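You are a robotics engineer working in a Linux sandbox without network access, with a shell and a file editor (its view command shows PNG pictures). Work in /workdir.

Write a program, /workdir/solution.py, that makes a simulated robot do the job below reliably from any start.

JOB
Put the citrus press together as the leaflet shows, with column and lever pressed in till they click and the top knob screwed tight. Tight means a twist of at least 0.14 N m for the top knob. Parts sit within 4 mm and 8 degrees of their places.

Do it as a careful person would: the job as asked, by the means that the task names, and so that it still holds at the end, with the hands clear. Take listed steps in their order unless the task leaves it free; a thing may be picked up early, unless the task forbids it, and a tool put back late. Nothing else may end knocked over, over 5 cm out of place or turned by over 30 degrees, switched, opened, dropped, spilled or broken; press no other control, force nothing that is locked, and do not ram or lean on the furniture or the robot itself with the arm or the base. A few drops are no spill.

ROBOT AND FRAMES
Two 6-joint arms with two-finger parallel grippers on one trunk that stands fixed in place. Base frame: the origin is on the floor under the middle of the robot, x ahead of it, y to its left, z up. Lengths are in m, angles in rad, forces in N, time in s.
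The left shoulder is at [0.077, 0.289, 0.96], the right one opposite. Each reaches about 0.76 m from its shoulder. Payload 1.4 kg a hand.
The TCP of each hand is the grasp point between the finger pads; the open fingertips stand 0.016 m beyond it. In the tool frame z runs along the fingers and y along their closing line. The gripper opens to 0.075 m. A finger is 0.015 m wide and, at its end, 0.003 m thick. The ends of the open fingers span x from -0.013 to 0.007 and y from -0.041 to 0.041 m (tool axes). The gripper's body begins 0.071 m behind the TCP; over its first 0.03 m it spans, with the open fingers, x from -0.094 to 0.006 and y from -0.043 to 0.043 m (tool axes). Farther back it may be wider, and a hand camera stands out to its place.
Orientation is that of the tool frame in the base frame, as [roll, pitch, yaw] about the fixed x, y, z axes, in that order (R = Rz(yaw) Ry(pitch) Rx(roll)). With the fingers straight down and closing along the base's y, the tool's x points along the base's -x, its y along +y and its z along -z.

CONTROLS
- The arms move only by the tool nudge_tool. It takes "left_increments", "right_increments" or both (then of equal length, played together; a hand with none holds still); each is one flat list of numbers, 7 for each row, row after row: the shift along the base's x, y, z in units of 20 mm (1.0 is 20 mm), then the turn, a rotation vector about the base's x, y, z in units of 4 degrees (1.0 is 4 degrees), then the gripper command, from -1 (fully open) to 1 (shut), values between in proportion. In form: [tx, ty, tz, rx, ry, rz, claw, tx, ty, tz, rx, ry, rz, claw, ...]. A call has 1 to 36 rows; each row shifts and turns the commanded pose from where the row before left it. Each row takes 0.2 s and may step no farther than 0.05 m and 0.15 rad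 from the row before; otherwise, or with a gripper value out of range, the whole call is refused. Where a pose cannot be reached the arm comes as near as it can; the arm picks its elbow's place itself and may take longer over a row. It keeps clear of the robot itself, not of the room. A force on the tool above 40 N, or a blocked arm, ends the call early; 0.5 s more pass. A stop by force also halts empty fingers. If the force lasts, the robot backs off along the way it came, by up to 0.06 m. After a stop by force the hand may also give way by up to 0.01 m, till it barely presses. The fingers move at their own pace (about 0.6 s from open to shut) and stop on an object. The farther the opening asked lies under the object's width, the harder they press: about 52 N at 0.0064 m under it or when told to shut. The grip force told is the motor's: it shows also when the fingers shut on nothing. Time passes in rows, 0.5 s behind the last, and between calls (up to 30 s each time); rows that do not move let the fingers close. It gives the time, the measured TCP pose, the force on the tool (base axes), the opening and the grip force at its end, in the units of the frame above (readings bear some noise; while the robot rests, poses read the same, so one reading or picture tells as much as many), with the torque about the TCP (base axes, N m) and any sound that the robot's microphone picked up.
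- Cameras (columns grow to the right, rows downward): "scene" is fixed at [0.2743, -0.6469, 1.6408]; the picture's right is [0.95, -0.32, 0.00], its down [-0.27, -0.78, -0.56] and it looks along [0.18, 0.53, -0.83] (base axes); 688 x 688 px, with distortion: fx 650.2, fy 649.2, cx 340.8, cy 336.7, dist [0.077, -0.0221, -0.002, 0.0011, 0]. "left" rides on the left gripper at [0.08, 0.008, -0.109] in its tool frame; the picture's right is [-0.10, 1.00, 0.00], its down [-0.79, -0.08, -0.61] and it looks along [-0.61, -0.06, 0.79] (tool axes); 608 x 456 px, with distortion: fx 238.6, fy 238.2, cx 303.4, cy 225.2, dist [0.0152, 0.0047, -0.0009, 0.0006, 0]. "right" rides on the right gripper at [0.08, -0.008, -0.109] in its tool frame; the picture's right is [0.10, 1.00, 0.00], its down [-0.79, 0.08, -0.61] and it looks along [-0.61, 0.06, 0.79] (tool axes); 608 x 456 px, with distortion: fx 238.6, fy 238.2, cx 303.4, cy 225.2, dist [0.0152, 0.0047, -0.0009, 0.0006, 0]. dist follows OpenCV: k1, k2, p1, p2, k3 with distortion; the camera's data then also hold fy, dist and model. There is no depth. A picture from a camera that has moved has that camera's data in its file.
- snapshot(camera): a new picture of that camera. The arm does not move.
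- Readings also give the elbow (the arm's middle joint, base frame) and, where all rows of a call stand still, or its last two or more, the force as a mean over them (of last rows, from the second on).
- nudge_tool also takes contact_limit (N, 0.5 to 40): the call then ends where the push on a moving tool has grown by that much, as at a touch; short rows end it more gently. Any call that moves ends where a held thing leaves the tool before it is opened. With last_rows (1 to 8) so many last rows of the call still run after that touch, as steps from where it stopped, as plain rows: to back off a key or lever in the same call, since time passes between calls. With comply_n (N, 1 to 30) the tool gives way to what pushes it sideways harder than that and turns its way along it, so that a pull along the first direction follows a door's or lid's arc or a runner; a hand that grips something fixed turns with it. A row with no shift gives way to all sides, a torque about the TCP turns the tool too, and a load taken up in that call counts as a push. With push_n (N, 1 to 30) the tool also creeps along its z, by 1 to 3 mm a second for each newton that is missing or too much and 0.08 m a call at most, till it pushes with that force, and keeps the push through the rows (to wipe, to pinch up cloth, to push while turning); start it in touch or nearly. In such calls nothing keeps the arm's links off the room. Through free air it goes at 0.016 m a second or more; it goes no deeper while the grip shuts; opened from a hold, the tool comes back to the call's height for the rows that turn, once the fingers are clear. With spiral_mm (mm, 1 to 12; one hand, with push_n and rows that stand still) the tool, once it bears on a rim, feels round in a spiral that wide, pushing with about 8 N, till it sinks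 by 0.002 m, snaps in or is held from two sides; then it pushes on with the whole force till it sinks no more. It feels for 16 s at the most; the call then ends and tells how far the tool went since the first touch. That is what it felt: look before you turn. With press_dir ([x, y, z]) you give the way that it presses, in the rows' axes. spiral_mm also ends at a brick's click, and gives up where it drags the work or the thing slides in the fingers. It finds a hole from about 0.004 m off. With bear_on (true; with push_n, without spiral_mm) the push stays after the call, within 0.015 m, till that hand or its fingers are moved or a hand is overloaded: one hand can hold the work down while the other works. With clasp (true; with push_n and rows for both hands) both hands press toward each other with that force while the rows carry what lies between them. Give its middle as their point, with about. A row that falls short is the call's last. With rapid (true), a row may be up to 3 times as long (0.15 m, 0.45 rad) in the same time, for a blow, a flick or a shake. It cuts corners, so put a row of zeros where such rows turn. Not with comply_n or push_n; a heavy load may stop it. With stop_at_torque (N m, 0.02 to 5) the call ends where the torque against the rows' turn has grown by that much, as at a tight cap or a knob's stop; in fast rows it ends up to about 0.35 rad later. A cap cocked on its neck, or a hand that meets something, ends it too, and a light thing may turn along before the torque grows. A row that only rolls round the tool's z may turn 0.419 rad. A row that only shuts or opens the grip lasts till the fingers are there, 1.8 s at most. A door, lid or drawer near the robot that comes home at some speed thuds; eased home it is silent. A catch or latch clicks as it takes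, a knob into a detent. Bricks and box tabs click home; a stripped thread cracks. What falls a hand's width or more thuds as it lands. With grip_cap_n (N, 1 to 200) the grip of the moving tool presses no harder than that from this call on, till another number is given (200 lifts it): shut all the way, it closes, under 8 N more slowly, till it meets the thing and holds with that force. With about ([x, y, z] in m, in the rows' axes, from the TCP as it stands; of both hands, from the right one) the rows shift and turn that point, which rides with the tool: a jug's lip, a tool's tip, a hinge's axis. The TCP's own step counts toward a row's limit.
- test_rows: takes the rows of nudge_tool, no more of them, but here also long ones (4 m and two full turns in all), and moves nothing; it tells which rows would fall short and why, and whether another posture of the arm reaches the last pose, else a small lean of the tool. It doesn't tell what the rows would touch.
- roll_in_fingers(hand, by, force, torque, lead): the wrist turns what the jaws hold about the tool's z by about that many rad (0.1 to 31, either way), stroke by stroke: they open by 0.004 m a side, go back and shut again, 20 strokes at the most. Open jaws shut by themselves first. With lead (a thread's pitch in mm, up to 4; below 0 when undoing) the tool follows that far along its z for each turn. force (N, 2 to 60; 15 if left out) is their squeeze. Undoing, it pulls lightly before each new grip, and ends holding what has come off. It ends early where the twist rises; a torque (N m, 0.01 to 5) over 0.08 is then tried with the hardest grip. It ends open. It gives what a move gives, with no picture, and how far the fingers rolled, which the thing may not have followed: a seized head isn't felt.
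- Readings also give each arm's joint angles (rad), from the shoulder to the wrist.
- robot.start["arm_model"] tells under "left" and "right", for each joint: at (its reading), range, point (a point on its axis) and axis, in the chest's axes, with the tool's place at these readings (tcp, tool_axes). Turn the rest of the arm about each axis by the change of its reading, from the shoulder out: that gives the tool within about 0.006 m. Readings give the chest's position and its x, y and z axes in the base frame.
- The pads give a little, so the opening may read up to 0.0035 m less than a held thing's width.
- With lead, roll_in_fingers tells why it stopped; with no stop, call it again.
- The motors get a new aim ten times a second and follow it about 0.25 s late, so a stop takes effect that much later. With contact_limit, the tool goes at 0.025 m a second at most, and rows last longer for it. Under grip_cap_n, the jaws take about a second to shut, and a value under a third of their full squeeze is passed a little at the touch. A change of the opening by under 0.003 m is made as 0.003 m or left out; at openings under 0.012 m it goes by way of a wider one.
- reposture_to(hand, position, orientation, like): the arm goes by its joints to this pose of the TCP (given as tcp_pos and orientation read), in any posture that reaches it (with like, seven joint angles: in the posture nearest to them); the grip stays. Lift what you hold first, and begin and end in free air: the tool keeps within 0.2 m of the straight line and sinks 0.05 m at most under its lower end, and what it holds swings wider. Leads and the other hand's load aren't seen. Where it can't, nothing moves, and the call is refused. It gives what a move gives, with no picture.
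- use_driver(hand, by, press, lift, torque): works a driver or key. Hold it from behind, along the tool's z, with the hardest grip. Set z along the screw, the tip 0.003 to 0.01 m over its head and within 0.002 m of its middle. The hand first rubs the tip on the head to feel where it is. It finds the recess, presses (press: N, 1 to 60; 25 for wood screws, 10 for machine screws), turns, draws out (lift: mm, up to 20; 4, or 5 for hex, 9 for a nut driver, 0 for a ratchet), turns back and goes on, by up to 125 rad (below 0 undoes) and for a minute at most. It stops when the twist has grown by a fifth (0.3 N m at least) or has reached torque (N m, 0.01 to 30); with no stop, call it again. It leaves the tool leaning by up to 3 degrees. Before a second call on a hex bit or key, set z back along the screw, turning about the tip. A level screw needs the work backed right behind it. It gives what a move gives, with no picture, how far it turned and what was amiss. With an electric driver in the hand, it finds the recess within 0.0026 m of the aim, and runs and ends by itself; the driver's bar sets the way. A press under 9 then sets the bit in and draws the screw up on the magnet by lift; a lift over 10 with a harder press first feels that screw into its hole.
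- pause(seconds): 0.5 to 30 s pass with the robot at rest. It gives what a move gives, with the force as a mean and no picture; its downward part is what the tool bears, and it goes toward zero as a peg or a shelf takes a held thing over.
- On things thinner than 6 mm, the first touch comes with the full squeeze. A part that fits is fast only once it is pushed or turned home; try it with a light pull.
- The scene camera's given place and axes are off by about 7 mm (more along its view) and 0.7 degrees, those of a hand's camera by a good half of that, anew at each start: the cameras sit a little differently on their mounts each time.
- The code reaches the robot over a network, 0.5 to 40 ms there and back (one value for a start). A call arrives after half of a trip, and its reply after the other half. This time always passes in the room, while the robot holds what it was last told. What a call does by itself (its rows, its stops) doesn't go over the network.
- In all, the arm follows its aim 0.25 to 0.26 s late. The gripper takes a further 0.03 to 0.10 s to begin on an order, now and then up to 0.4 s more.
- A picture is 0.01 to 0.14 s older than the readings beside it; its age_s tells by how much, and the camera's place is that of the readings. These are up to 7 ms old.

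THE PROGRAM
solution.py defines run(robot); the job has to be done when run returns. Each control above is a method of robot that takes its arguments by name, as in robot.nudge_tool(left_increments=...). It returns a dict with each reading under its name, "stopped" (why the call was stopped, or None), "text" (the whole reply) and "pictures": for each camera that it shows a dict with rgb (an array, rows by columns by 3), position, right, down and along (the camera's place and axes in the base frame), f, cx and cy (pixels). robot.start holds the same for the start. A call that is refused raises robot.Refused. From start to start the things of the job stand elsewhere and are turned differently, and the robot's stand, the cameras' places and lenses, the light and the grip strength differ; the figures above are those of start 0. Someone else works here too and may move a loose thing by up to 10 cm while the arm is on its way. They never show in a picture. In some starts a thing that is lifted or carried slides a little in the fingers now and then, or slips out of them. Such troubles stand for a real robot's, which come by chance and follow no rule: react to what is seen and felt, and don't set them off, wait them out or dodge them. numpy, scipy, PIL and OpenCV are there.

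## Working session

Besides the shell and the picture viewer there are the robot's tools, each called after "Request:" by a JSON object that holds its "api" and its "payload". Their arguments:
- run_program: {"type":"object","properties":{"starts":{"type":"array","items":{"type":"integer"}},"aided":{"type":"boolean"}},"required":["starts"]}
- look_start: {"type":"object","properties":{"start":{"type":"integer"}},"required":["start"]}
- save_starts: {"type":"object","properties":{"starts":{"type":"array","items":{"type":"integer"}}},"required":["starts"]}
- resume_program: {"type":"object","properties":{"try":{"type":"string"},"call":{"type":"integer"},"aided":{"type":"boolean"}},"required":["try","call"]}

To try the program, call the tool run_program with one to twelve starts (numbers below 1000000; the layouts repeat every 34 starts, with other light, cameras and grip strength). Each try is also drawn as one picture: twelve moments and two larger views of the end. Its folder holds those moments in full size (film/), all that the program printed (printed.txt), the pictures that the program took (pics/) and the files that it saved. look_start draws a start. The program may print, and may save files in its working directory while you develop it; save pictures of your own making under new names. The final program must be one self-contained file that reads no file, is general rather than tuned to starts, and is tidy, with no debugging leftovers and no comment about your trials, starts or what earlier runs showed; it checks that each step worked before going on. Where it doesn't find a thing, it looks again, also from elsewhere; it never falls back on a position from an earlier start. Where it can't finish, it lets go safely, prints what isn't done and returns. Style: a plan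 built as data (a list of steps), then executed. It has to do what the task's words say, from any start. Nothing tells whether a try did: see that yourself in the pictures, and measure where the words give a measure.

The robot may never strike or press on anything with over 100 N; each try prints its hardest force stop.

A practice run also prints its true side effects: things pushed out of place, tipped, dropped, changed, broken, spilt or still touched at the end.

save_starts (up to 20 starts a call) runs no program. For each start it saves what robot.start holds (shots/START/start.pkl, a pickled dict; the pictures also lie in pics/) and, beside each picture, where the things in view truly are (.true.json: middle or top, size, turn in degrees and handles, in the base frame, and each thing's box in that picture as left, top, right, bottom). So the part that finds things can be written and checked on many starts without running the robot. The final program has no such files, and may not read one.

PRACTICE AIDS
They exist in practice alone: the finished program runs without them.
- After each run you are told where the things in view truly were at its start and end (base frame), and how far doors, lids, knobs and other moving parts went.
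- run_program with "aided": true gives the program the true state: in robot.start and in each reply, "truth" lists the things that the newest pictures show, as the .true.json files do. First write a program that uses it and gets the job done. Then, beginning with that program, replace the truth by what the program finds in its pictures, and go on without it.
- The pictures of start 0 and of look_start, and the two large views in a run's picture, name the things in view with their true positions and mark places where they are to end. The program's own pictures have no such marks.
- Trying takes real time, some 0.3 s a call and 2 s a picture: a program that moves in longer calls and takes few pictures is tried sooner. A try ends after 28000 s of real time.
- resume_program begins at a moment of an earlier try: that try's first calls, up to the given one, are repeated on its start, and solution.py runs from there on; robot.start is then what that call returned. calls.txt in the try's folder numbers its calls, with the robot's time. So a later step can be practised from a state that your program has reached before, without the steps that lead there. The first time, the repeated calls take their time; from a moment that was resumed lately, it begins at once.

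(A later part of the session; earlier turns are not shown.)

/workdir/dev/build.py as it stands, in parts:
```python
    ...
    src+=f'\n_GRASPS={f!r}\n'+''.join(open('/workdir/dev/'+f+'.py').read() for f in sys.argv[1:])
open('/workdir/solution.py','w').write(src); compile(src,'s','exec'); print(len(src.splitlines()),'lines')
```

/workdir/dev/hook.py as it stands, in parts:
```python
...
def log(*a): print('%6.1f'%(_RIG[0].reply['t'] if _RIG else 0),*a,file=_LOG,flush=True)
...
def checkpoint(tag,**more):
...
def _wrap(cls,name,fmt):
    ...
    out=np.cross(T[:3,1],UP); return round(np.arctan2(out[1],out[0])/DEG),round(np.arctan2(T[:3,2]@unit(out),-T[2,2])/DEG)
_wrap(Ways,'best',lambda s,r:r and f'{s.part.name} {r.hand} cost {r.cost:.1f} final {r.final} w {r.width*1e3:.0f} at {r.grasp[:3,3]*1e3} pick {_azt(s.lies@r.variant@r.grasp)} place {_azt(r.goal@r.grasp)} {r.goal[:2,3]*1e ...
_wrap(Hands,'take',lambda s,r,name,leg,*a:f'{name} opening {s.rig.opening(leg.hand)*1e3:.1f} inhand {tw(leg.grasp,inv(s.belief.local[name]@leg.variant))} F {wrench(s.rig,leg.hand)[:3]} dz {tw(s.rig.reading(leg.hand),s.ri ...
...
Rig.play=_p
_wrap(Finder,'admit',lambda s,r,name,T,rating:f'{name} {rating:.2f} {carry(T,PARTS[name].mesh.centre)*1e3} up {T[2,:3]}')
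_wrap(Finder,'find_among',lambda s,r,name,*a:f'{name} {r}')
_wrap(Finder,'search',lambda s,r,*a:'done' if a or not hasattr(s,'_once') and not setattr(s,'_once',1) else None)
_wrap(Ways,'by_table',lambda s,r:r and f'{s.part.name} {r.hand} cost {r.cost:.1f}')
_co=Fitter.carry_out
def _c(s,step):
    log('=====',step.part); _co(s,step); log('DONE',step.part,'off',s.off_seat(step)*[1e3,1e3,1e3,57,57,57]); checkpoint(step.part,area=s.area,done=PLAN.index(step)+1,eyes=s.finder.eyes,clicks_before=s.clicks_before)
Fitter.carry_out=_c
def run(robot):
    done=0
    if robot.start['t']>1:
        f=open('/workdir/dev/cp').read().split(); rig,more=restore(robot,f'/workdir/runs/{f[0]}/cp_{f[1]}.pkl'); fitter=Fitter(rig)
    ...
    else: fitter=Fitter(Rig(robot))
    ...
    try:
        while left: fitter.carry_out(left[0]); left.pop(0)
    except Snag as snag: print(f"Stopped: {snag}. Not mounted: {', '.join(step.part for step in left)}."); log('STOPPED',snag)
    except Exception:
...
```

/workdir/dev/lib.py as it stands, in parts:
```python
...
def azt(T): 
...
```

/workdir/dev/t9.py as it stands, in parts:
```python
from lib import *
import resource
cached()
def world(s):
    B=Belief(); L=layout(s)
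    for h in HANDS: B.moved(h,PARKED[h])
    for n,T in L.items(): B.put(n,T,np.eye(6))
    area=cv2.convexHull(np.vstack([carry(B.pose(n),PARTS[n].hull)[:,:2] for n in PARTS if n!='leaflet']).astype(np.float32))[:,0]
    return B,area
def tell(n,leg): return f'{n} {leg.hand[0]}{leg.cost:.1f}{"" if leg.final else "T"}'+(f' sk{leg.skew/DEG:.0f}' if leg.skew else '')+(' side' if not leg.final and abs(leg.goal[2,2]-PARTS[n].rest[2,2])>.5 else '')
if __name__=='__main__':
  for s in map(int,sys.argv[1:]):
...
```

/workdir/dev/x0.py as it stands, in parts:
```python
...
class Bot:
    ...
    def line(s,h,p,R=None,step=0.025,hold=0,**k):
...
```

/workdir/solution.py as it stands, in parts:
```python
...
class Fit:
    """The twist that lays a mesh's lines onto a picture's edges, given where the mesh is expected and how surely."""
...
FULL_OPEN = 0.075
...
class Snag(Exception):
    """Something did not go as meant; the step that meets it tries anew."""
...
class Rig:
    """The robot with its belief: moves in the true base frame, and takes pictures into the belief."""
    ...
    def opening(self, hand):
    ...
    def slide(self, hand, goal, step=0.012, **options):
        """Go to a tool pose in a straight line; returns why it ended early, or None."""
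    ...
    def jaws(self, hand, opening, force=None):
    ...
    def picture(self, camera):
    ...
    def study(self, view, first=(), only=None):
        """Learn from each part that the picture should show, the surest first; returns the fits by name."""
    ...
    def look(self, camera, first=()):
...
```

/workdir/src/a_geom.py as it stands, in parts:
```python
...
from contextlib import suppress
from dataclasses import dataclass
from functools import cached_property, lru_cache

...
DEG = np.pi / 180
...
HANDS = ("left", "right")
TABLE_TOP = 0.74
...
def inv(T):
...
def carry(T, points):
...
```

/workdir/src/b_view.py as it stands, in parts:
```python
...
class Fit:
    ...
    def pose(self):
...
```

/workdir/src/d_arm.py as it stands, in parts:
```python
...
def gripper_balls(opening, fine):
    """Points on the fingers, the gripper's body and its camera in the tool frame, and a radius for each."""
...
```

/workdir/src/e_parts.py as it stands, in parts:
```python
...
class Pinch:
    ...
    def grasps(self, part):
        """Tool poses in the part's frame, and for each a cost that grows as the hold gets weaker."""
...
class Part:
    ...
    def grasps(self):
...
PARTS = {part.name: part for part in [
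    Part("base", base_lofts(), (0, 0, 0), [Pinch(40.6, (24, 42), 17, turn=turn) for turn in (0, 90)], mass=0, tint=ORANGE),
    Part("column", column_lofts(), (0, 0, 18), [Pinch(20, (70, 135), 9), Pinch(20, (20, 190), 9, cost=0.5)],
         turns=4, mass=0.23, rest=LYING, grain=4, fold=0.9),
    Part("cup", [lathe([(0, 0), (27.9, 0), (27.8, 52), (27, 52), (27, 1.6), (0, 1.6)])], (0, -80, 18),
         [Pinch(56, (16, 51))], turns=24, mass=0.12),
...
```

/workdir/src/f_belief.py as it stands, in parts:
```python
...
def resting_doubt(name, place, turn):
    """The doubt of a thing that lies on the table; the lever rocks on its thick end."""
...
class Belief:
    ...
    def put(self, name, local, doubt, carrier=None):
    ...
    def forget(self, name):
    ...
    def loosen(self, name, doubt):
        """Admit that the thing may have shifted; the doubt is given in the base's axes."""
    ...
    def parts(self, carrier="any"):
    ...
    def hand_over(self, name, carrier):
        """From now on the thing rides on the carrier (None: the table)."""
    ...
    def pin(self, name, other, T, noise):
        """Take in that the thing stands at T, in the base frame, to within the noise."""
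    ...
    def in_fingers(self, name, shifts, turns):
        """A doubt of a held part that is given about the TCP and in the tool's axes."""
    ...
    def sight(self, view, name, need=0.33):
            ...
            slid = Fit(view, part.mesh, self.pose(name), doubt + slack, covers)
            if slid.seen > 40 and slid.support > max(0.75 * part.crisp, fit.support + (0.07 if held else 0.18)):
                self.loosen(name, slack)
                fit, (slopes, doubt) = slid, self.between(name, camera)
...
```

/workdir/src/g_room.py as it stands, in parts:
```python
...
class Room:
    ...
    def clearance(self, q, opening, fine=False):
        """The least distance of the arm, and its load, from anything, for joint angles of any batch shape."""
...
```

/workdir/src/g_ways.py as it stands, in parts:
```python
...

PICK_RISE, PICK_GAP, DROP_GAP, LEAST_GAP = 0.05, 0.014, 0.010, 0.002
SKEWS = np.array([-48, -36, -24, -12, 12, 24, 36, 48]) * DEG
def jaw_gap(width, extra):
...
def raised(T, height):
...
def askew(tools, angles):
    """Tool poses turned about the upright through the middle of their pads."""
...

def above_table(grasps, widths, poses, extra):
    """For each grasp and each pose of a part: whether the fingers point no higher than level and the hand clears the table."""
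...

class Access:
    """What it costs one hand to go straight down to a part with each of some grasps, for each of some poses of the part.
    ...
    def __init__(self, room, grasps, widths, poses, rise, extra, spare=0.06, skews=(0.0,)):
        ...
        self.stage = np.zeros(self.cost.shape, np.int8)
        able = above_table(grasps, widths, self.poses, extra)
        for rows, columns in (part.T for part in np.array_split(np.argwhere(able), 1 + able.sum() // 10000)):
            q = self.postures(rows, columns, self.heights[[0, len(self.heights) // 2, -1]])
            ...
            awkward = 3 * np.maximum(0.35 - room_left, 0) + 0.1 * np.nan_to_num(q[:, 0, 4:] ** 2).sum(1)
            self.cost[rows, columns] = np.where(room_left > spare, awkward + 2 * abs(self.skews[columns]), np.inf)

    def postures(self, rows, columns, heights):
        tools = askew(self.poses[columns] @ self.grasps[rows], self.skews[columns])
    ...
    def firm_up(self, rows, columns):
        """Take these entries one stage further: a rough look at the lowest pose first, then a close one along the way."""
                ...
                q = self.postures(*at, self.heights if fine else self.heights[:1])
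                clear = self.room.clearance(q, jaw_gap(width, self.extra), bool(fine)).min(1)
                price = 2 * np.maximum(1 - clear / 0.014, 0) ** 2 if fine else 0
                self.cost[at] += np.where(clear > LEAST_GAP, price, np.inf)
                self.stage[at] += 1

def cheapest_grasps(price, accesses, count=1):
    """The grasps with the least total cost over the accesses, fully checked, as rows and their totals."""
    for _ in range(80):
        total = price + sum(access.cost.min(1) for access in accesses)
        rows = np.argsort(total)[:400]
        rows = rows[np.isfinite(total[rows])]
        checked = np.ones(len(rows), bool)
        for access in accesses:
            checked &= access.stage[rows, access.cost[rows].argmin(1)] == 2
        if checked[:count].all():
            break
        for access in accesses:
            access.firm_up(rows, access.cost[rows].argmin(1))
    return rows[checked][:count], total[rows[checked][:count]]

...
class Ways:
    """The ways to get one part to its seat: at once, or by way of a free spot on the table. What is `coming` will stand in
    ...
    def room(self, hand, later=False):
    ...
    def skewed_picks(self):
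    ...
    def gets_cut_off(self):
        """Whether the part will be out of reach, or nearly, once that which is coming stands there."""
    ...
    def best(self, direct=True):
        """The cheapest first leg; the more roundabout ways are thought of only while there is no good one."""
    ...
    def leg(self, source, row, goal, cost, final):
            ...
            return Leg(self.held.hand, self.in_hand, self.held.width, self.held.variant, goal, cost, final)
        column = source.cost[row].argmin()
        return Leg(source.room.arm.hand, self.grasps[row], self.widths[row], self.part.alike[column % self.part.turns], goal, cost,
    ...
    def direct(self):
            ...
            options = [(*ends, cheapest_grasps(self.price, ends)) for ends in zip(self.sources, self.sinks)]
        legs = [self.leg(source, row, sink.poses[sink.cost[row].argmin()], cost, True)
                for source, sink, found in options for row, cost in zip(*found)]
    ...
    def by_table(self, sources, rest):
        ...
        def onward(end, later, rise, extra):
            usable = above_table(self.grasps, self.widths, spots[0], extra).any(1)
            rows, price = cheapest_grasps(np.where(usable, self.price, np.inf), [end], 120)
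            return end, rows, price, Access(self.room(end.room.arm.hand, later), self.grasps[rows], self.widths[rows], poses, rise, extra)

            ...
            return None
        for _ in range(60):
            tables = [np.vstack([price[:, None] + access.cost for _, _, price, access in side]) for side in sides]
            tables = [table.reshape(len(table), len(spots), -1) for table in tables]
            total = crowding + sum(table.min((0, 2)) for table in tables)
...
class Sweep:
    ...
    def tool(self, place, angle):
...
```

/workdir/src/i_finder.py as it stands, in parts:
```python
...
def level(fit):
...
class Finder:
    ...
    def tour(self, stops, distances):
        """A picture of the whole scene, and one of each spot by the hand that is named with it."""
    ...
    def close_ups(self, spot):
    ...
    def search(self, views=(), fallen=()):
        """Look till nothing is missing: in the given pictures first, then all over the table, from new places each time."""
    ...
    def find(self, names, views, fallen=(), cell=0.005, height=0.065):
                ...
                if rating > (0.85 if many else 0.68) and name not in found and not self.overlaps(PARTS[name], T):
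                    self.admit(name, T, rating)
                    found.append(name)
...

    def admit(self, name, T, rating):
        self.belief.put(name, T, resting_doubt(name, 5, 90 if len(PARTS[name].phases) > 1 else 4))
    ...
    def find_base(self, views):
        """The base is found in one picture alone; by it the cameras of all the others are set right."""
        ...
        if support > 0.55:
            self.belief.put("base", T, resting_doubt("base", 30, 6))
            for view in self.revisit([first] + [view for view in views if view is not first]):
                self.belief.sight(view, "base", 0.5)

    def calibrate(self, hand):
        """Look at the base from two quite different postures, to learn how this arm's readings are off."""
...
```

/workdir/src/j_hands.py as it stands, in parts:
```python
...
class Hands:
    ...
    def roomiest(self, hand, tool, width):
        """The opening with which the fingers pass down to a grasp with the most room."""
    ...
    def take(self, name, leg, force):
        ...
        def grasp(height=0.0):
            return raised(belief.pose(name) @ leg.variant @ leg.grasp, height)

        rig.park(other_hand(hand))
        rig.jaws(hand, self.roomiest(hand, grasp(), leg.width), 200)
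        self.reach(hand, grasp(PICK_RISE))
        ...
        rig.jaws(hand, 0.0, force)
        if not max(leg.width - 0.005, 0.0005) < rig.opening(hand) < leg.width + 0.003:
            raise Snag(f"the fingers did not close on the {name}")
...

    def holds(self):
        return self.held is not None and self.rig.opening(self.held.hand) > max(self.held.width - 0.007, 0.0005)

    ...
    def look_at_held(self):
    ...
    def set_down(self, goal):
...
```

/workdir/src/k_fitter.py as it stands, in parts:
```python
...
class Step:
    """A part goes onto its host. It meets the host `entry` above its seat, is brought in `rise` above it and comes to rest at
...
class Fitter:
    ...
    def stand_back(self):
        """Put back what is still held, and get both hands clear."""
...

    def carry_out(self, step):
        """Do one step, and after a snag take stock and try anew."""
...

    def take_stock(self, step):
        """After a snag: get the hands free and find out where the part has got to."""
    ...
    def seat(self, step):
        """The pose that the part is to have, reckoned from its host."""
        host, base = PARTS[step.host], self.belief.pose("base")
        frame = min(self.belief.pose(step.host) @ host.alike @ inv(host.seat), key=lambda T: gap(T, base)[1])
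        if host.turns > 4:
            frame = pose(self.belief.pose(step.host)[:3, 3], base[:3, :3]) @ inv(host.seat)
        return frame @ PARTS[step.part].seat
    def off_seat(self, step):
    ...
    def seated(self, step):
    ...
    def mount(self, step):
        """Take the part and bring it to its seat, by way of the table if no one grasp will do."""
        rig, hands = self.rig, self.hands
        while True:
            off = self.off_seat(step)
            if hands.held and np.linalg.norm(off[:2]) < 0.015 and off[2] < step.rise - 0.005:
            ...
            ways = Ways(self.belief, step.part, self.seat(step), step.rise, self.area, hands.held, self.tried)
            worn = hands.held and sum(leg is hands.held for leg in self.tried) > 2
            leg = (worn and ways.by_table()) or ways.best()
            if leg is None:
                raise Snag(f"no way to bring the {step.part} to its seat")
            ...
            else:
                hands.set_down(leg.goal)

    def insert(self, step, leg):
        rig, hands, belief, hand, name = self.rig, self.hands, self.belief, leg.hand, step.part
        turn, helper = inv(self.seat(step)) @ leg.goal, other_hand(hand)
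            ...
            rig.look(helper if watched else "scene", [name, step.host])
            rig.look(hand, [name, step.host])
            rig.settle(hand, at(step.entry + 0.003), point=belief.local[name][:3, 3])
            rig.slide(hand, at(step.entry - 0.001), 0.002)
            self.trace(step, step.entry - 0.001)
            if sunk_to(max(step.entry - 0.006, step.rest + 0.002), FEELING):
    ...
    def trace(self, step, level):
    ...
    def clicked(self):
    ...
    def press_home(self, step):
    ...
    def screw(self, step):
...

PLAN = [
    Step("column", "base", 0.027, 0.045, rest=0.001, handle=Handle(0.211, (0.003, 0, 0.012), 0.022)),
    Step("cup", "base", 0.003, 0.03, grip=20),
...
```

```bash
cd /workdir/dev; cat > t15.py <<'E'
from t9 import *
def upto(s,name,first=False):
    B,area=world(s)
    for st in PLAN:
        goal=B.pose('base')@PARTS[st.part].seat
        if st.part==name: return B,area,Ways(B,name,goal,st.rise,area)
        if not first: B.put(st.part,goal,np.eye(6))
if __name__=='__main__':
  for a in sys.argv[1:]:
    s,n,*f=a.split(':'); B,area,W=upto(int(s),n,bool(f)); print('==',a,len(W.price))
    spots,cr=W.spots(W.part.rest); usable=np.where(above_table(W.grasps,W.widths,spots[0],0.014).any(1),W.price,np.inf); print('spots',spots.shape,'usable',np.isfinite(usable).sum(), W.part.rest[2],W.lies[2])
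    for k,As in (('src',W.sources),('skew',W.skewed_picks()),('sink',W.sinks)):
        for A in As:
            n0=np.isfinite(A.cost).sum()
            r,c=cheapest_grasps(usable,[A],120)
            print(A.room.arm.hand,k,n0,len(r),[(round(float(x),1),azt(A.poses[A.cost[i].argmin()]@A.grasps[i]),(A.grasps[i][:3,3]*1e3).round().tolist()) for i,x in list(zip(r,c))[:2]])
E
python t15.py 0:lever 1:lever 0:knob:f 29:knob
```

```text
== 0:lever 3013
spots (260, 12, 4, 4) usable 448 [1.   0.   0.   0.01] [ 0.   -1.    0.    0.75]
left src 0 0 []
right src 39 39 [(1.9, (-54, 50), [0.0, -8.0, 74.0]), (1.9, (-54, 50), [-0.0, 8.0, 74.0])]
left skew 0 0 []
right skew 253 98 [(2.3, (-54, 35), [-0.0, 10.0, 74.0]), (2.3, (-54, 35), [0.0, -10.0, 74.0])]
left sink 5137 120 [(0.3, (-59, 60), [-0.0, 8.0, 85.0]), (0.3, (-59, 60), [0.0, -8.0, 85.0])]
right sink 7450 120 [(0.3, (31, 55), [0.0, -8.0, 108.0]), (0.3, (31, 55), [-0.0, 8.0, 108.0])]
== 1:lever 3013
spots (260, 12, 4, 4) usable 448 [1.   0.   0.   0.01] [ 0.   -1.    0.    0.75]
left src 0 0 []
right src 0 0 []
left skew 0 0 []
right skew 34 28 [(3.5, (78, 50), [0.0, -8.0, 88.0]), (3.5, (78, 50), [-0.0, 8.0, 88.0])]
left sink 7736 120 [(0.3, (-38, 55), [0.0, -8.0, 108.0]), (0.3, (-38, 55), [-0.0, 8.0, 108.0])]
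right sink 7866 120 [(0.3, (32, 55), [-0.0, 8.0, 108.0]), (0.3, (32, 55), [0.0, -8.0, 108.0])]
== 0:knob:f 1538
spots (260, 12, 4, 4) usable 172 [0. 0. 1. 0.] [0.   0.   1.   0.74]
left src 0 0 []
right src 28 2 [(2.7, (21, 50), [0.0, -8.0, 27.0]), (2.7, (21, 50), [-0.0, 8.0, 27.0])]
left sink 1810 16 [(0.5, (-34, 50), [0.0, -8.0, 21.0]), (0.5, (-34, 50), [-0.0, 8.0, 21.0])]
right sink 3253 84 [(0.5, (26, 30), [0.0, -2.0, 23.0]), (0.5, (26, 30), [-0.0, 2.0, 23.0])]
== 29:knob 1538
spots (260, 12, 4, 4) usable 172 [0. 0. 1. 0.] [0.   0.   1.   0.74]
left src 0 0 []
right src 1511 120 [(0.9, (-2, 45), [0.0, -6.0, 25.0]), (0.9, (-2, 45), [-0.0, 6.0, 25.0])]
left sink 485 0 []
right sink 1083 0 []
```

```bash
cd /workdir; python - <<'E'
p='/workdir/src/g_ways.py'; s=open(p).read()
a=s.index('def above_table'); b=s.index('class Access')
s=s[:a]+'''def tightness(clearance):
    return np.where(clearance > 0.002, 2 * np.maximum(1 - clearance / 0.014, 0) ** 2, np.inf)


def table_cost(grasps, widths, poses, extra):
    """For each grasp and each pose of a part: the cost of coming close to the table. Fingers may point no higher than level."""
    levels, back = np.unique(np.round(poses[:, 2], 5), axis=0, return_inverse=True)
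    lowest = np.zeros((len(grasps), len(levels)))
    for row, (grasp, width) in enumerate(zip(grasps, widths)):
        points, radii = gripper_balls(round(jaw_gap(width, extra), 3), True)
        lowest[row] = ((levels[:, :3] @ carry(grasp, points).T - radii).min(1) + levels[:, 3]) * (levels @ grasp[:, 2] < 0.1)
    return tightness(lowest - TABLE_TOP)[:, back.ravel()]


'''+s[b:]
s=s.replace('''        able = above_table(grasps, widths, self.poses, extra)
''','''        self.low = table_cost(grasps, widths, self.poses, extra)
        able = np.isfinite(self.low)
''')
s=s.replace('''            self.cost[rows, columns] = np.where(room_left > spare, awkward + 2 * abs(self.skews[columns]), np.inf)
''','''            awkward += self.low[rows, columns] + 2 * abs(self.skews[columns])
            self.cost[rows, columns] = np.where(room_left > spare, awkward, np.inf)
''')
s=s.replace('''                clear = self.room.clearance(q, jaw_gap(width, self.extra), bool(fine)).min(1)
                price = 2 * np.maximum(1 - clear / 0.014, 0) ** 2 if fine else 0
                self.cost[at] += np.where(clear > LEAST_GAP, price, np.inf)
''','''                price = tightness(self.room.clearance(q, jaw_gap(width, self.extra), bool(fine)).min(1))
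                self.cost[at] += np.maximum(price - self.low[at], 0) if fine else np.where(np.isinf(price), np.inf, 0)
''')
s=s.replace("PICK_RISE, PICK_GAP, DROP_GAP, LEAST_GAP = 0.05, 0.014, 0.010, 0.002","PICK_RISE, PICK_GAP, DROP_GAP = 0.05, 0.014, 0.010")
s=s.replace("usable = above_table(self.grasps, self.widths, spots[0], extra).any(1)\n            rows, price = cheapest_grasps(np.where(usable, self.price, np.inf), [end], 120)\n",
"low = table_cost(self.grasps, self.widths, spots[0], extra).min(1)\n            rows, price = cheapest_grasps(self.price + low, [end], 120)\n            price = price - low[rows]\n")
s=s.replace('''        for _ in range(60):
            tables = [np.vstack([price[:, None] + access.cost for _, _, price, access in side]) for side in sides]
''','''        for impatience in np.linspace(0, 2, 80) ** 2:
            tables = [np.vstack([price[:, None] + access.cost + impatience * (2 - access.stage) / 2 for _, _, price, access in side])
                      for side in sides]
''')
s=s.replace('''    for _ in range(80):
        total = price + sum(access.cost.min(1) for access in accesses)
        rows = np.argsort(total)[:400]
        rows = rows[np.isfinite(total[rows])]
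        checked = np.ones(len(rows), bool)
        for access in accesses:
            checked &= access.stage[rows, access.cost[rows].argmin(1)] == 2
        if checked[:count].all():
            break
        for access in accesses:
            access.firm_up(rows, access.cost[rows].argmin(1))
''','''    for impatience in np.linspace(0, 2, 100) ** 2:
        costs = [access.cost + impatience * (access.stage < 2) for access in accesses]
        total = price + sum(cost.min(1) for cost in costs)
        rows = np.argsort(total)[:400]
        rows = rows[np.isfinite(total[rows])]
        columns = [cost[rows].argmin(1) for cost in costs]
        checked = np.all([access.stage[rows, at] == 2 for access, at in zip(accesses, columns)], 0)
        if checked[:count].all():
            break
        for access, at in zip(accesses, columns):
            access.firm_up(rows, at)
''')
s=s.replace('''    def postures(self, rows''','''    def best_column(self, row):
        return np.where(self.stage[row] == 2, self.cost[row], np.inf).argmin()

    def postures(self, rows''')
s=s.replace("column = source.cost[row].argmin()","column = source.best_column(row)").replace("sink.poses[sink.cost[row].argmin()]","sink.poses[sink.best_column(row)]")
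open(p,'w').write(s)
E
cd dev; sed -i 's/np.where(above_table(W.grasps,W.widths,spots\[0\],0.014).any(1),W.price,np.inf)/W.price+table_cost(W.grasps,W.widths,spots[0],0.014).min(1)/' t15.py
export OMP_NUM_THREADS=1 OPENBLAS_NUM_THREADS=1
(timeout 570 python t9.py 0 1 7 10 12 > t9a.txt 2>&1 &) ; timeout 570 python t9.py 14 15 21 28 29 > t9b.txt 2>&1; sleep 8; cat t9a.txt t9b.txt
```

```text
0 STAGE knob r4.7T | lever r5.3T (18s 230MB)
1 STAGE buffer none | STAGE lever none | ring arm l3.5T | lever r7.2T sk-36 (33s 230MB)
7 lever r4.3 (18s 230MB)
10 spring l1.6T | lever r5.4T (17s 230MB)
12 ring arm r3.6T (15s 230MB)
14 ring arm l3.2T | head r1.9T | lever r5.5T sk12 (23s 230MB)
15 STAGE lever none | head r1.9T | buffer l3.8T | lever NONE:l-g r-g (27s 230MB)
21 STAGE spacer r2.4T | head r2.0T | buffer l5.1T sk12 | lever r5.8T sk12 (16s 230MB)
28 STAGE buffer r5.7T | ring arm l2.9T | head r2.0T | lever r5.5T (20s 230MB)
29 STAGE lever r8.0T sk-36 | spacer l2.9T side | head r4.1T | buffer l3.8T side | knob NONE:l-g rpg (25s 230MB)
```

```bash
cd /workdir; python - <<'E'
p='/workdir/src/g_ways.py'; s=open(p).read()
s=s.replace("2 * abs(self.skews[columns])","2 * abs(self.skews[columns]) + 0.7 * (self.skews[columns] != 0)")
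open(p,'w').write(s)

p='/workdir/src/a_geom.py'; s=open(p).read()
s=s.replace("from dataclasses import dataclass\n","from dataclasses import dataclass, replace\n")
open(p,'w').write(s)

p='/workdir/src/f_belief.py'; s=open(p).read()
s=s.replace('''            if slid.seen > 40 and slid.support > max(0.75 * part.crisp, fit.support + (0.07 if held else 0.18)):
''','''            gain = -0.03 if fit.surprise > 4 else 0.07 if held else 0.18
            if slid.seen > 40 and slid.support > max(0.75 * part.crisp, fit.support + gain):
''')
open(p,'w').write(s)

p='/workdir/src/j_hands.py'; s=open(p).read()
s=s.replace("return raised(belief.pose(name) @ leg.variant @ leg.grasp, height)","return raised(askew(belief.pose(name) @ leg.variant @ leg.grasp, leg.skew), height)")
s=s.replace("rig.jaws(hand, self.roomiest(hand, grasp(), leg.width), 200)","rig.jaws(hand, FULL_OPEN if leg.skew else self.roomiest(hand, grasp(), leg.width), 200)")
a=s.index("        if not max(leg.width - 0.005, 0.0005)"); b=s.index("    def holds")
s=s[:a]+'''        if not max(leg.width - 0.005, 0.0005) < rig.opening(hand) < leg.width + (0.025 if leg.skew else 0.003):
            raise Snag(f"the fingers did not close on the {name}")
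        if leg.skew:
            leg = replace(leg, width=max(leg.width, rig.opening(hand)))
            self.see_swing(name, leg)
        self.name, self.held, self.origin = name, leg, belief.pose(name) @ leg.variant
        belief.hand_over(name, hand)
        belief.loosen(name, belief.in_fingers(name, (0.5, 3, 0.5), (3, 1, 3)))
        if not leg.skew:
            square = belief.in_fingers(name, (50, 0.3, 50), (0.7, 50, 0.7))
            belief.pin(name, hand, rig.tool(hand) @ inv(leg.variant @ leg.grasp), square)
        belief.arms[hand].mass = PARTS[name].mass
        rig.slide(hand, raised(rig.tool(hand), PICK_RISE))
        self.look_at_held()

    def see_swing(self, name, leg):
        """See how far a part that was pinched askew has swung into line."""
        view, lies, doubt = self.rig.picture(leg.hand), self.belief.pose(name), resting_doubt(name, 5, 6)
        square = lies @ leg.variant @ leg.grasp
        fits = [Fit(view, PARTS[name].mesh, askew(square, share * leg.skew) @ inv(square) @ lies, doubt) for share in (1, 0.7, 0.35, 0)]
        self.belief.put(name, level(max(fits, key=lambda fit: fit.support)), doubt)
        self.rig.study(view, [name])

'''+s[b:]
s=s.replace("self.held.width - 0.007, 0.0005)","self.held.width - (0.02 if self.held.skew else 0.007), 0.0005)")
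open(p,'w').write(s)

p='/workdir/src/i_finder.py'; s=open(p).read()
s=s.replace("self.admit(name, T, rating)","self.admit(name, T)").replace("def admit(self, name, T, rating)","def admit(self, name, T)")
s=s.replace('''            self.belief.put("base", T, resting_doubt("base", 30, 6))
''','''            self.belief.put("base", T, resting_doubt("base", 30, 6))
            self.rig.missed["base"] = 0
''')
open(p,'w').write(s)

p='/workdir/src/k_fitter.py'; s=open(p).read()
a=s.index("    def carry_out"); b=s.index("    def take_stock")
s=s[:a]+'''    def carry_out(self, action, step):
        """Do one entry of the plan, and after a snag take stock and try anew."""
        self.tried, snagged = [], False
        for _ in range(ATTEMPTS):
            try:
                if snagged:
                    self.take_stock(step)
                return action(self, step)
            except Snag as snag:
                print(f"{step.part}: {snag}")
                log('SNAG',snag)
                snagged = True
        raise Snag(f"the {step.part} gives too much trouble")

    def survey(self, _):
        """Find all things, and learn how the arms' readings are off."""
        self.finder.search()
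        for hand in HANDS:
            self.finder.calibrate(hand)
        self.area = cv2.convexHull(np.vstack([carry(self.belief.pose(step.part), PARTS[step.part].hull)[:, :2]
                                              for step in (BASE, *STEPS)]).astype(np.float32))[:, 0]

    def bring_near(self, step):
        """Move a part to a free spot if those that go on before it would cut it off."""
        coming = [(PARTS[before.part], self.seat(before)) for before in STEPS[:STEPS.index(step)]]

        def ways():
            return Ways(self.belief, step.part, self.seat(step), step.rise, self.area, self.hands.held, self.tried, coming)

        self.finder.search()
        leg = not self.hands.held and ways().gets_cut_off() and ways().best(direct=False)
        if leg:
            self.tried.append(leg)
            self.hands.take(step.part, leg, step.grip)
        if self.hands.held:
            leg = ways().best(direct=False)
            self.hands.set_down(leg.goal if leg else self.hands.origin)

    def fit(self, step):
        """Mount a part and make it fast."""
        self.get_bearings(step)
        if self.hands.held or not self.seated(step):
            self.mount(step)
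        if step.handle and not self.clicked():
            self.press_home(step)
        if step.screwed:
            self.screw(step)
        self.belief.hand_over(step.part, step.host)

    def get_bearings(self, step):
        """Find anew whatever is no longer seen where it was."""
        rig, belief, finder = self.rig, self.belief, self.finder
        rig.look("scene")
        if rig.missed["base"] > 1:
            finder.find_base(finder.tour([], ()))
        if not self.hands.held:
            finder.search()
            for name in belief.parts(None):
                if rig.missed[name] > 1 and name != "base" and not (name == step.part and self.seated(step)):
                    spot = carry(belief.pose(name), PARTS[name].mesh.centre)
                    log('doubted',name)
                    belief.forget(name)
                    finder.search(finder.close_ups(spot), [name])

'''+s[b:]
s=s.replace('''        host, base = PARTS[step.host], self.belief.pose("base")
''','''        host, base = PARTS[step.host], self.belief.pose("base")
        if self.belief.carrier.get(step.host) is None:
            return base @ PARTS[step.part].seat
''')
s=s.replace('''        while True:
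            off = self.off_seat(step)''','''        for _ in range(8):
            off = self.off_seat(step)''')
s=s.replace('''            worn = hands.held and sum(leg is hands.held for leg in self.tried) > 2
            leg = (worn and ways.by_table()) or ways.best()
''','''            unfit = hands.held and (hands.held.skew or sum(leg is hands.held for leg in self.tried) > 2)
            leg = (unfit and ways.best(direct=False)) or ways.best()
''')
s=s.replace('''                hands.set_down(leg.goal)

    def insert''','''                hands.set_down(leg.goal)
        raise Snag(f"no grasp brings the {step.part} to its seat")

    def insert''')
s=s.replace('''            rig.look(hand, [name, step.host])
            rig.settle''','''            rig.look(hand, [name, step.host])
            if rig.missed["base"] > 1:
                raise Snag("the base is not where it was")
            rig.settle''')
s=s.replace('''PLAN = [
    Step("column"''','''BASE = Step("base", "table", 0.0, 0.0)
STEPS = [
    Step("column"''')
a=s.index("\n\ndef run(robot)")
s=s[:a]+'''PLAN = [(Fitter.survey, BASE), *((Fitter.bring_near, step) for step in STEPS[1:]), *((Fitter.fit, step) for step in STEPS)]


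def run(robot):
    fitter, left = Fitter(Rig(robot)), list(PLAN)
    try:
        while left:
            fitter.carry_out(*left[0])
            left.pop(0)
    except Snag as snag:
        print(f"Stopped: {snag}. Not done: {', '.join(step.part for action, step in left if action is Fitter.fit)}.")
    fitter.stand_back()
'''
open(p,'w').write(s)

p='/workdir/dev/hook.py'; s=open(p).read()
s=s.replace("lambda s,r,name,T,rating:f'{name} {rating:.2f} ","lambda s,r,name,T:f'{name} ")
s=s.replace("_wrap(Ways,'by_table',lambda s,r:","_wrap(Ways,'by_table',lambda s,r,*a:").replace("_wrap(Ways,'best',lambda s,r:r and f'{s.part.name} {r.hand} cost {r.cost:.1f}","_wrap(Ways,'best',lambda s,r,*a:r and f'{s.part.name} {r.hand} skew {r.skew/DEG:.0f} cost {r.cost:.1f}")
a=s.index("def _c(s,step)"); b=s.index("Fitter.carry_out=_c")
s=s[:a]+'''def _c(s,action,step):
    n=_N[0]; fit=action is Fitter.fit
    if fit: log('=====',step.part)
    _co(s,action,step)
    if fit: log('DONE',step.part,'off',s.off_seat(step)*[1e3,1e3,1e3,57,57,57])
    if _N[0]>n: checkpoint(action.__name__+' '+step.part,area=s.area,done=PLAN.index((action,step))+1,eyes=s.finder.eyes,clicks_before=s.clicks_before)
'''+s[b:]
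s=s.replace("fitter.carry_out(left[0])","fitter.carry_out(*left[0])").replace("step.part for step in left","step.part for a,step in left")
open(p,'w').write(s)

p='/workdir/dev/build.py'; s=open(p).read()
s=s.replace("open('/workdir/solution.py','w')","""else:
    import re
    src=re.sub(r'(?m)^ *(log|self\\.trace)\\(.*\\n','',src).replace('    def trace(self, step, level):\\n        pass\\n\\n','')
open('/workdir/solution.py','w')""")
open(p,'w').write(s)
E
sed -i 's/PLAN/STEPS/g' dev/t9.py dev/t15.py; python dev/build.py; grep -n "log(\|trace(" solution.py | head -20; python -m pyflakes solution.py 2>&1 | head; python dev/build.py hook
```

```text
2418 lines
242:        r, g, b = np.moveaxis(np.log(rgb + 22), 2, 0)
350:    def trace(self, mesh, T, covers=(), spacing=3.0):
451:        self.trace = view.trace(mesh, T, covers)
461:        self.trace = view.trace(mesh, nudged(T, twist), covers, 2.5)
1397:                    options.append((np.log(len(run)) - 0.5 * price, Sweep(hand, grasp, width, run[-1] * pace, run[0] * pace)))
1638:                worth[name] = size / (np.trace(belief.between(name, camera)[1][:3, :3]) + 0.002 ** 2)
python3.13: No module named pyflakes
2554 lines
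```

Request:
{"api": "run_program", "payload": {"starts": [0,1,21,28,7,14]}}

```text
start 0: the program ran to its end; ended at 1255 s after 689 calls; force stops 0; side effects: none; picture: runs/035_start0/film.png
truly, at the start (base frame, m): press base middle [0.563, -0.081, 0.762], turned 101.0 degrees; juice cup middle [0.572, -0.224, 0.766], turned 5.0 degrees; square spacer middle [0.714, 0.016, 0.76], turned -6.0 degrees; ring arm middle [0.558, 0.236, 0.753], turned 124.0 degrees; juice funnel middle [0.434, -0.239, 0.761], turned -49.0 degrees; strainer cone middle [0.32, -0.44, 0.76], turned -45.0 degrees; return spring middle [0.326, -0.031, 0.764], turned -121.0 degrees; press head middle [0.506, -0.416, 0.762], turned 20.0 degrees; rubber buffer middle [0.481, 0.04, 0.748], turned 88.0 degrees; square column middle [0.392, 0.081, 0.75], turned 96.0 degrees; top knob middle [0.714, -0.085, 0.752], turned 171.0 degrees; press lever middle [0.648, -0.373, 0.751], turned -144.0 degrees
truly, at the end (base frame, m): press base middle [0.563, -0.079, 0.762], turned 102.0 degrees; juice cup middle [0.587, -0.072, 0.784], turned 60.0 degrees; square spacer middle [0.508, -0.09, 0.805], turned -78.0 degrees; ring arm middle [0.559, -0.08, 0.837], turned 102.0 degrees; juice funnel middle [0.588, -0.073, 0.837], turned -3.0 degrees; strainer cone middle [0.589, -0.072, 0.866], turned 23.0 degrees; return spring middle [0.509, -0.091, 0.876], turned -153.0 degrees; press head middle [0.553, -0.074, 0.922], turned 102.0 degrees; rubber buffer middle [0.509, -0.091, 0.953], turned 102.0 degrees; square column middle [0.509, -0.091, 0.866], turned -78.0 degrees; top knob middle [0.509, -0.091, 0.974], turned 161.0 degrees; press lever middle [0.502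, -0.052, 0.983], turned -75.0 degrees
ring arm: the ring arm jams
knob: no way to bring the knob to its seat
knob: no way to bring the knob to its seat
knob: no way to bring the knob to its seat
knob: no way to bring the knob to its seat
knob: no way to bring the knob to its seat

start 1: the program ran to its end; ended at 1022 s after 570 calls; force stops 0; side effects: none; picture: runs/035_start1/film.png
truly, at the start (base frame, m): press base middle [0.412, -0.069, 0.762], turned 2.0 degrees; juice cup middle [0.652, -0.002, 0.766], turned 102.0 degrees; square spacer middle [0.361, 0.208, 0.76], turned 15.0 degrees; ring arm middle [0.561, 0.137, 0.753], turned 171.0 degrees; juice funnel middle [0.567, -0.134, 0.761], turned -9.0 degrees; strainer cone middle [0.453, -0.304, 0.76], turned -3.0 degrees; return spring middle [0.568, -0.22, 0.764], turned -113.0 degrees; press head middle [0.52, -0.45, 0.762], turned -82.0 degrees; rubber buffer middle [0.677, -0.075, 0.748], turned -27.0 degrees; square column middle [0.426, 0.162, 0.75], turned 92.0 degrees; top knob middle [0.518, 0.012, 0.752], turned -178.0 degrees; press lever middle [0.687, -0.344, 0.751], turned 168.0 degrees
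truly, at the end (base frame, m): press base middle [0.412, -0.069, 0.762], turned 2.0 degrees; juice cup middle [0.412, -0.095, 0.784], turned 107.0 degrees; square spacer middle [0.409, -0.014, 0.805], turned 2.0 degrees; ring arm middle [0.412, -0.065, 0.838], turned 2.0 degrees; juice funnel middle [0.412, -0.093, 0.837], turned 13.0 degrees; strainer cone middle [0.412, -0.094, 0.866], turned 74.0 degrees; return spring middle [0.41, -0.014, 0.876], turned -128.0 degrees; press head middle [0.419, -0.06, 0.922], turned 2.0 degrees; rubber buffer middle [0.41, -0.014, 0.953], turned 2.0 degrees; square column middle [0.41, -0.014, 0.866], turned 2.0 degrees; top knob middle [0.41, -0.014, 0.974], turned 172.0 degrees; press lever middle [0.448, -0.014, 0.983], turned -34.0 degrees
funnel: the fingers did not close on the funnel

start 21: the program ran to its end; ended at 1462 s after 932 calls; force stops 0; side effects: none; picture: runs/035_start21/film.png
truly, at the start (base frame, m): press base middle [0.528, -0.254, 0.762], turned -76.0 degrees; juice cup middle [0.733, -0.537, 0.766], turned -31.0 degrees; square spacer middle [0.706, -0.242, 0.76], turned 149.0 degrees; ring arm middle [0.521, 0.086, 0.753], turned -138.0 degrees; juice funnel middle [0.363, -0.438, 0.761], turned 69.0 degrees; strainer cone middle [0.364, -0.575, 0.76], turned 77.0 degrees; return spring middle [0.43, -0.094, 0.764], turned 57.0 degrees; press head middle [0.504, -0.499, 0.762], turned 81.0 degrees; rubber buffer middle [0.668, 0.089, 0.748], turned -57.0 degrees; square column middle [0.392, 0.073, 0.75], turned 94.0 degrees; top knob middle [0.701, -0.352, 0.752], turned -169.0 degrees; press lever middle [0.627, -0.533, 0.751], turned -167.0 degrees
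truly, at the end (base frame, m): press base middle [0.528, -0.254, 0.762], turned -76.0 degrees; juice cup middle [0.502, -0.259, 0.784], turned -2.0 degrees; square spacer middle [0.581, -0.241, 0.805], turned -170.0 degrees; ring arm middle [0.531, -0.252, 0.837], turned -78.0 degrees; juice funnel middle [0.503, -0.257, 0.836], turned 89.0 degrees; strainer cone middle [0.503, -0.257, 0.866], turned 137.0 degrees; return spring middle [0.581, -0.241, 0.877], turned 44.0 degrees; press head middle [0.537, -0.257, 0.922], turned -78.0 degrees; rubber buffer middle [0.67, 0.091, 0.748], turned -57.0 degrees; square column middle [0.581, -0.241, 0.866], turned -78.0 degrees; top knob middle [0.701, -0.352, 0.752], turned -169.0 degrees; press lever middle [0.428, -0.368, 0.751], turned -123.0 degrees
column: the column does not go in
column: the column does not go in
column: the column does not go in
cup: the fingers do not get round the cup
spacer: the spacer does not go in
spacer: the spacer jams
ring arm: the ring arm jams
ring arm: the ring arm jams
head: the fingers did not close on the head
head: the fingers did not close on the head
buffer: no way to bring the buffer to its seat
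buffer: no way to bring the buffer to its seat
buffer: no way to bring the buffer to its seat
buffer: no way to bring the buffer to its seat
buffer: no way to bring the buffer to its seat
buffer: no way to bring the buffer to its seat
buffer: no way to bring the buffer to its seat
buffer: no way to bring the buffer to its seat
Stopped: the buffer gives too much trouble. Not mounted: buffer, knob, lever.

start 28: the program ran to its end; ended at 1280 s after 728 calls; force stops 0; side effects: none; picture: runs/035_start28/film.png
truly, at the start (base frame, m): press base middle [0.53, -0.17, 0.762], turned -90.0 degrees; juice cup middle [0.54, -0.291, 0.766], turned 157.0 degrees; square spacer middle [0.44, 0.004, 0.76], turned 29.0 degrees; ring arm middle [0.454, 0.12, 0.753], turned 128.0 degrees; juice funnel middle [0.344, -0.239, 0.761], turned -107.0 degrees; strainer cone middle [0.324, -0.406, 0.76], turned 31.0 degrees; return spring middle [0.671, 0.067, 0.764], turned 76.0 degrees; press head middle [0.471, -0.431, 0.762], turned 36.0 degrees; rubber buffer middle [0.708, -0.149, 0.748], turned -9.0 degrees; square column middle [0.337, 0.065, 0.75], turned 86.0 degrees; top knob middle [0.62, -0.066, 0.752], turned -68.0 degrees; press lever middle [0.654, -0.403, 0.751], turned -177.0 degrees
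truly, at the end (base frame, m): press base middle [0.518, -0.177, 0.762], turned -92.0 degrees; juice cup middle [0.493, -0.176, 0.784], turned 160.0 degrees; square spacer middle [0.573, -0.179, 0.805], turned -2.0 degrees; ring arm middle [0.522, -0.176, 0.838], turned -93.0 degrees; juice funnel middle [0.493, -0.174, 0.837], turned -127.0 degrees; strainer cone middle [0.492, -0.175, 0.874], turned 24.0 degrees; return spring middle [0.573, -0.179, 0.876], turned 54.0 degrees; press head middle [0.526, -0.184, 0.922], turned -92.0 degrees; rubber buffer middle [0.573, -0.179, 0.953], turned -3.0 degrees; square column middle [0.573, -0.179, 0.866], turned -2.0 degrees; top knob middle [0.573, -0.179, 0.974], turned -61.0 degrees; press lever middle [0.57, -0.217, 0.983], turned -89.0 degrees
buffer: out of reach
ring arm: stopped in row 8 (right hand): the held thing left the tool; the commanded pose is now the measured one
strainer: the strainer slipped out of the fingers
head: the fingers did not close on the head
head: the fingers did not close on the head

start 7: the program ran to its end; ended at 846 s after 491 calls; force stops 0; side effects: none; picture: runs/035_start7/film.png
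truly, at the start (base frame, m): press base middle [0.381, -0.194, 0.762], turned 89.0 degrees; juice cup middle [0.541, -0.185, 0.766], turned -158.0 degrees; square spacer middle [0.548, -0.023, 0.76], turned -160.0 degrees; ring arm middle [0.479, 0.249, 0.753], turned 135.0 degrees; juice funnel middle [0.3, -0.321, 0.761], turned 88.0 degrees; strainer cone middle [0.277, -0.447, 0.76], turned -49.0 degrees; return spring middle [0.328, -0.047, 0.764], turned 119.0 degrees; press head middle [0.409, -0.444, 0.762], turned -2.0 degrees; rubber buffer middle [0.523, 0.075, 0.748], turned 106.0 degrees; square column middle [0.239, 0.126, 0.75], turned 85.0 degrees; top knob middle [0.459, -0.065, 0.752], turned 6.0 degrees; press lever middle [0.647, -0.401, 0.751], turned 180.0 degrees
truly, at the end (base frame, m): press base middle [0.38, -0.194, 0.762], turned 89.0 degrees; juice cup middle [0.404, -0.194, 0.784], turned -141.0 degrees; square spacer middle [0.325, -0.193, 0.805], turned 178.0 degrees; ring arm middle [0.376, -0.194, 0.837], turned 89.0 degrees; juice funnel middle [0.405, -0.195, 0.837], turned 104.0 degrees; strainer cone middle [0.407, -0.194, 0.866], turned -9.0 degrees; return spring middle [0.326, -0.193, 0.876], turned 77.0 degrees; press head middle [0.372, -0.186, 0.922], turned 89.0 degrees; rubber buffer middle [0.326, -0.193, 0.953], turned 88.0 degrees; square column middle [0.326, -0.193, 0.866], turned -91.0 degrees; top knob middle [0.326, -0.193, 0.975], turned 132.0 degrees; press lever middle [0.328, -0.154, 0.983], turned -79.0 degrees

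start 14: the program ran to its end; ended at 1154 s after 637 calls; force stops 0; side effects: none; picture: runs/035_start14/film.png
truly, at the start (base frame, m): press base middle [0.48, -0.02, 0.762], turned -90.0 degrees; juice cup middle [0.525, 0.103, 0.766], turned -164.0 degrees; square spacer middle [0.346, -0.169, 0.76], turned 144.0 degrees; ring arm middle [0.531, 0.235, 0.753], turned 131.0 degrees; juice funnel middle [0.32, 0.027, 0.761], turned -74.0 degrees; strainer cone middle [0.496, -0.196, 0.76], turned -154.0 degrees; return spring middle [0.642, -0.046, 0.764], turned -48.0 degrees; press head middle [0.346, -0.306, 0.762], turned 21.0 degrees; rubber buffer middle [0.616, 0.061, 0.748], turned -148.0 degrees; square column middle [0.343, 0.243, 0.75], turned 97.0 degrees; top knob middle [0.6, -0.208, 0.752], turned 92.0 degrees; press lever middle [0.644, -0.324, 0.751], turned -153.0 degrees
truly, at the end (base frame, m): press base middle [0.48, -0.02, 0.762], turned -90.0 degrees; juice cup middle [0.454, -0.021, 0.784], turned -173.0 degrees; square spacer middle [0.535, -0.02, 0.805], turned 179.0 degrees; ring arm middle [0.484, -0.019, 0.838], turned -91.0 degrees; juice funnel middle [0.456, -0.018, 0.837], turned -49.0 degrees; strainer cone middle [0.457, -0.019, 0.866], turned -151.0 degrees; return spring middle [0.535, -0.02, 0.876], turned -87.0 degrees; press head middle [0.488, -0.026, 0.922], turned -91.0 degrees; rubber buffer middle [0.535, -0.019, 0.953], turned -92.0 degrees; square column middle [0.535, -0.02, 0.866], turned -1.0 degrees; top knob middle [0.535, -0.02, 0.974], turned 89.0 degrees; press lever middle [0.533, -0.058, 0.983], turned 40.0 degrees
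head: the fingers did not close on the head
head: the fingers did not close on the head
head: the head is not where it was
head: the fingers did not close on the head
```

```bash
cd /workdir; grep -h END runs/035*/log.txt; W=110 dev/lg 035_start14 "===== head" 60
```

```text
1254.7 END cpu 203 wall 1588 calls 689 MB 621
1022.1 END cpu 171 wall 1312 calls 570 MB 673
1154.1 END cpu 190 wall 1423 calls 637 MB 673
1462.2 END cpu 191 wall 1646 calls 932 MB 571
1279.9 END cpu 213 wall 1650 calls 728 MB 552
 846.4 END cpu 134 wall 1073 calls 491 MB 654
 524.8 ===== head
 524.8 look 312 scene lea:0.59/0.5 hea:0.50/0.2 lev:0.66/0.2 kno:0.66/0.1 bas:0.66/0.5 col:0.40/0.6 buf:0.67/0
 524.8 best head right skew 0 cost 2.3 final True w 40 at [-11. 0. 51.] pick (21, -40) place (-91, -40) [535.1 -13.7] calls 0
 536.1 look 316 right hea:0.53/1.1 bas:0.77/1.5
 537.5 settle True [-0.1 -0.9 -0.2 -0.1 0.3 -0.1] bias [ 3.3 1.7 3.6 -2.6 -4.1 5. ] calls 0
 537.5 look 318 right hea:0.52/1.0 bas:0.57/1.4
 538.8 settle True [-0.7 -0.7 0.1 -0.2 0.3 0.1] bias [ 3.3 1.7 3.6 -2.6 -4.1 5. ] calls 0
 540.3 SNAG the fingers did not close on the head
 566.4 admit head [ 345.4 -302.3 762.5] up [0. 0. 1.] calls 0
 566.4 search done calls 0
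 566.4 look 334 scene lea:0.61/0.4 bas:0.55/0.7 rin:0.42/0.4 fun:0.66/0.5 col:0.43/0.3 str:0.50/0.5 spr:0.42/0
 566.4 best head right skew 0 cost 2.8 final True w 40 at [-11. 0. 51.] pick (21, -40) place (-91, -40) [534.9 -13.9] calls 0
 579.1 look 337 right hea:0.52/1.1 bas:0.81/0.7
 580.5 settle True [-0.3 -0.2 -0.6 -0.2 -0.1 -0.2] bias [0. 0. 0. 0. 0. 0.] calls 0
 580.5 look 339 right hea:0.50/0.8 bas:0.41/1.5
 581.8 settle True [ 0.1 -0.1 0.1 -0.2 0.1 -0.2] bias [0. 0. 0. 0. 0. 0.] calls 0
 583.3 SNAG the fingers did not close on the head
 608.2 admit head [ 345.5 -302.1 762.5] up [0. 0. 1.] calls 0
 608.2 search done calls 0
 608.2 look 355 scene lea:0.61/0.4 bas:0.59/0.6 rin:0.44/0.3 hea:0.55/0.3 fun:0.68/0.4 str:0.52/0.5 col:0.44/0
 608.2 best head right skew 0 cost 3.3 final True w 40 at [-11. 0. 51.] pick (21, -40) place (-91, -40) [534.7 -14. ] calls 0
 622.0 look 358 right hea!:0.03/1.0 bas:0.80/1.8
 622.0 SNAG the head is not where it was
 642.8 admit head [ 410.2 -317.4 762.5] up [0. 0. 1.] calls 0
 642.8 search done calls 0
 642.8 look 370 scene lea:0.62/0.4 bas:0.59/0.5 rin:0.45/0.2 fun:0.69/0.3 str:0.52/0.5 col:0.46/0.2 spr:0.42/0
 642.8 by_table head right cost 1.9 calls 0
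 642.8 best head right skew 0 cost 1.9 final False w 40 at [19. 0. 33.] pick (15, -5) place (-55, -5) [ 471.7 -217.1] calls 0
 654.0 look 373 right bas:0.66/3.7 hea:0.50/0.8 rin:0.64/1.0 fun:0.63/0.6 cup:0.65/0.9 col:0.34/0.1 str:0.57/0
 655.6 settle True [ 0.5 0.7 -0. 0.1 -0.2 0. ] bias [0. 0. 0. 0. 0. 0.] calls 0
 655.6 look 375 right hea:0.50/1.1 bas:0.69/1.5 rin:0.67/0.4 cup:0.70/0.5 fun:0.67/0.6 spa:0.87/0.5
 657.1 settle True [ 0.8 -0.4 0.3 0.1 -0. -0.2] bias [0. 0. 0. 0. 0. 0.] calls 0
 658.0 SNAG the fingers did not close on the head
 684.0 admit head [ 410.2 -316.8 762.5] up [0. 0. 1.] calls 0
 684.0 search done calls 0
 684.0 look 391 scene lea:0.62/0.3 bas:0.64/0.4 hea:0.54/0.3 rin:0.46/0.2 fun:0.69/0.3 str:0.52/0.4 col:0.45/0
 684.0 by_table head right cost 2.0 calls 0
 684.0 best head right skew 0 cost 2.0 final False w 16 at [ -0. -33. 30.] pick (-75, -10) place (102, -10) [ 348. -254.6] calls 0
 701.0 look 394 right hea:0.59/0.4 lev:0.56/1.8 kno:0.64/0.5
 702.4 settle True [ 0.8 -0.5 0.4 -0.2 -0.1 -0.1] bias [0. 0. 0. 0. 0. 0.] calls 0
 702.4 look 396 right hea:0.61/0.6 lev:0.55/0.3
 703.8 settle True [ 1.2 -0.5 0.5 0.2 -0.3 -0.1] bias [0. 0. 0. 0. 0. 0.] calls 0
 706.5 look 400 right hea:0.64/1.2 lev:0.55/1.2 kno:0.49/1.3
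 706.5 take head opening 15.8 inhand [ 0.1 1. 2.3 -0. -0.3 -0.1] F [-4.4 1.1 -3.7] dz 10.9 calls 9
 706.5 by_table head right cost 1.6 calls 0
 706.5 best head right skew 0 cost 1.6 final False w 16 at [ 0.1 -32. 32.3] pick (-76, -10) place (102, -10) [ 348. -254.6] calls 0
 715.9 look 402 right bas:0.76/0.9 hea:0.56/0.3 rin:0.76/0.9 fun:0.68/0.9 cup:0.77/0.3 spa:0.88/0.3
 718.3 settle True [ 0.7 0.9 0.1 0.2 -0.4 0.1] bias [ 0.5 3.3 -1.9 4.4 0.7 2. ] calls 1
 722.6 look 409 right bas:0.75/1.3 fun:0.69/0.8 rin:0.71/0.8 str:0.45/1.1 cup:0.73/0.7 hea:0.56/1.3 spa:0.85/0
 722.6 best head left skew 0 cost 0.4 final True w 16 at [ 0. -41. 28.] pick (-78, 50) place (-1, 50) [534.3 -14.1] calls 0
 737.1 look 413 left hea:0.54/0.8 lev:0.50/0.4
 738.6 settle True [-0.1 -0.1 2.4 -0. -0.2 -0.1] bias [0. 0. 0. 0. 0. 0.] calls 0
 738.6 look 415 left hea:0.43/0.9 lev:0.54/0.3
 740.0 settle True [-1. -0.3 1.5 -0.2 0.1 -0.3] bias [0. 0. 0. 0. 0. 0.] calls 0
 742.5 look 419 left hea:0.44/0.5 lev:0.51/2.4
 742.5 take head opening 15.7 inhand [ 0. 0.7 0.8 -0. 0. -0.1] F [-2.7 3.8 -3.4] dz 31.9 calls 10
 742.5 best head left skew 0 cost 0.1 final True w 16 at [ 0. -40.3 28.8] pick (-79, 50) place (-1, 50) [534.3 -14.1] calls 0
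 748.5 look 421 left lea:0.80/2.5 hea:0.39/0.1 spr:0.45/1.0 col:0.33/0.1 rin:0.35/0.4 lev:0.53/2.4 kno:0.53/0.
 755.1 watch True [ 19.7 -211.5 59.4] calls 1
 755.1 look 424 right lea:0.68/1.8 hea:0.53/2.3 col:0.39/0.7 spr:0.42/0.3
```

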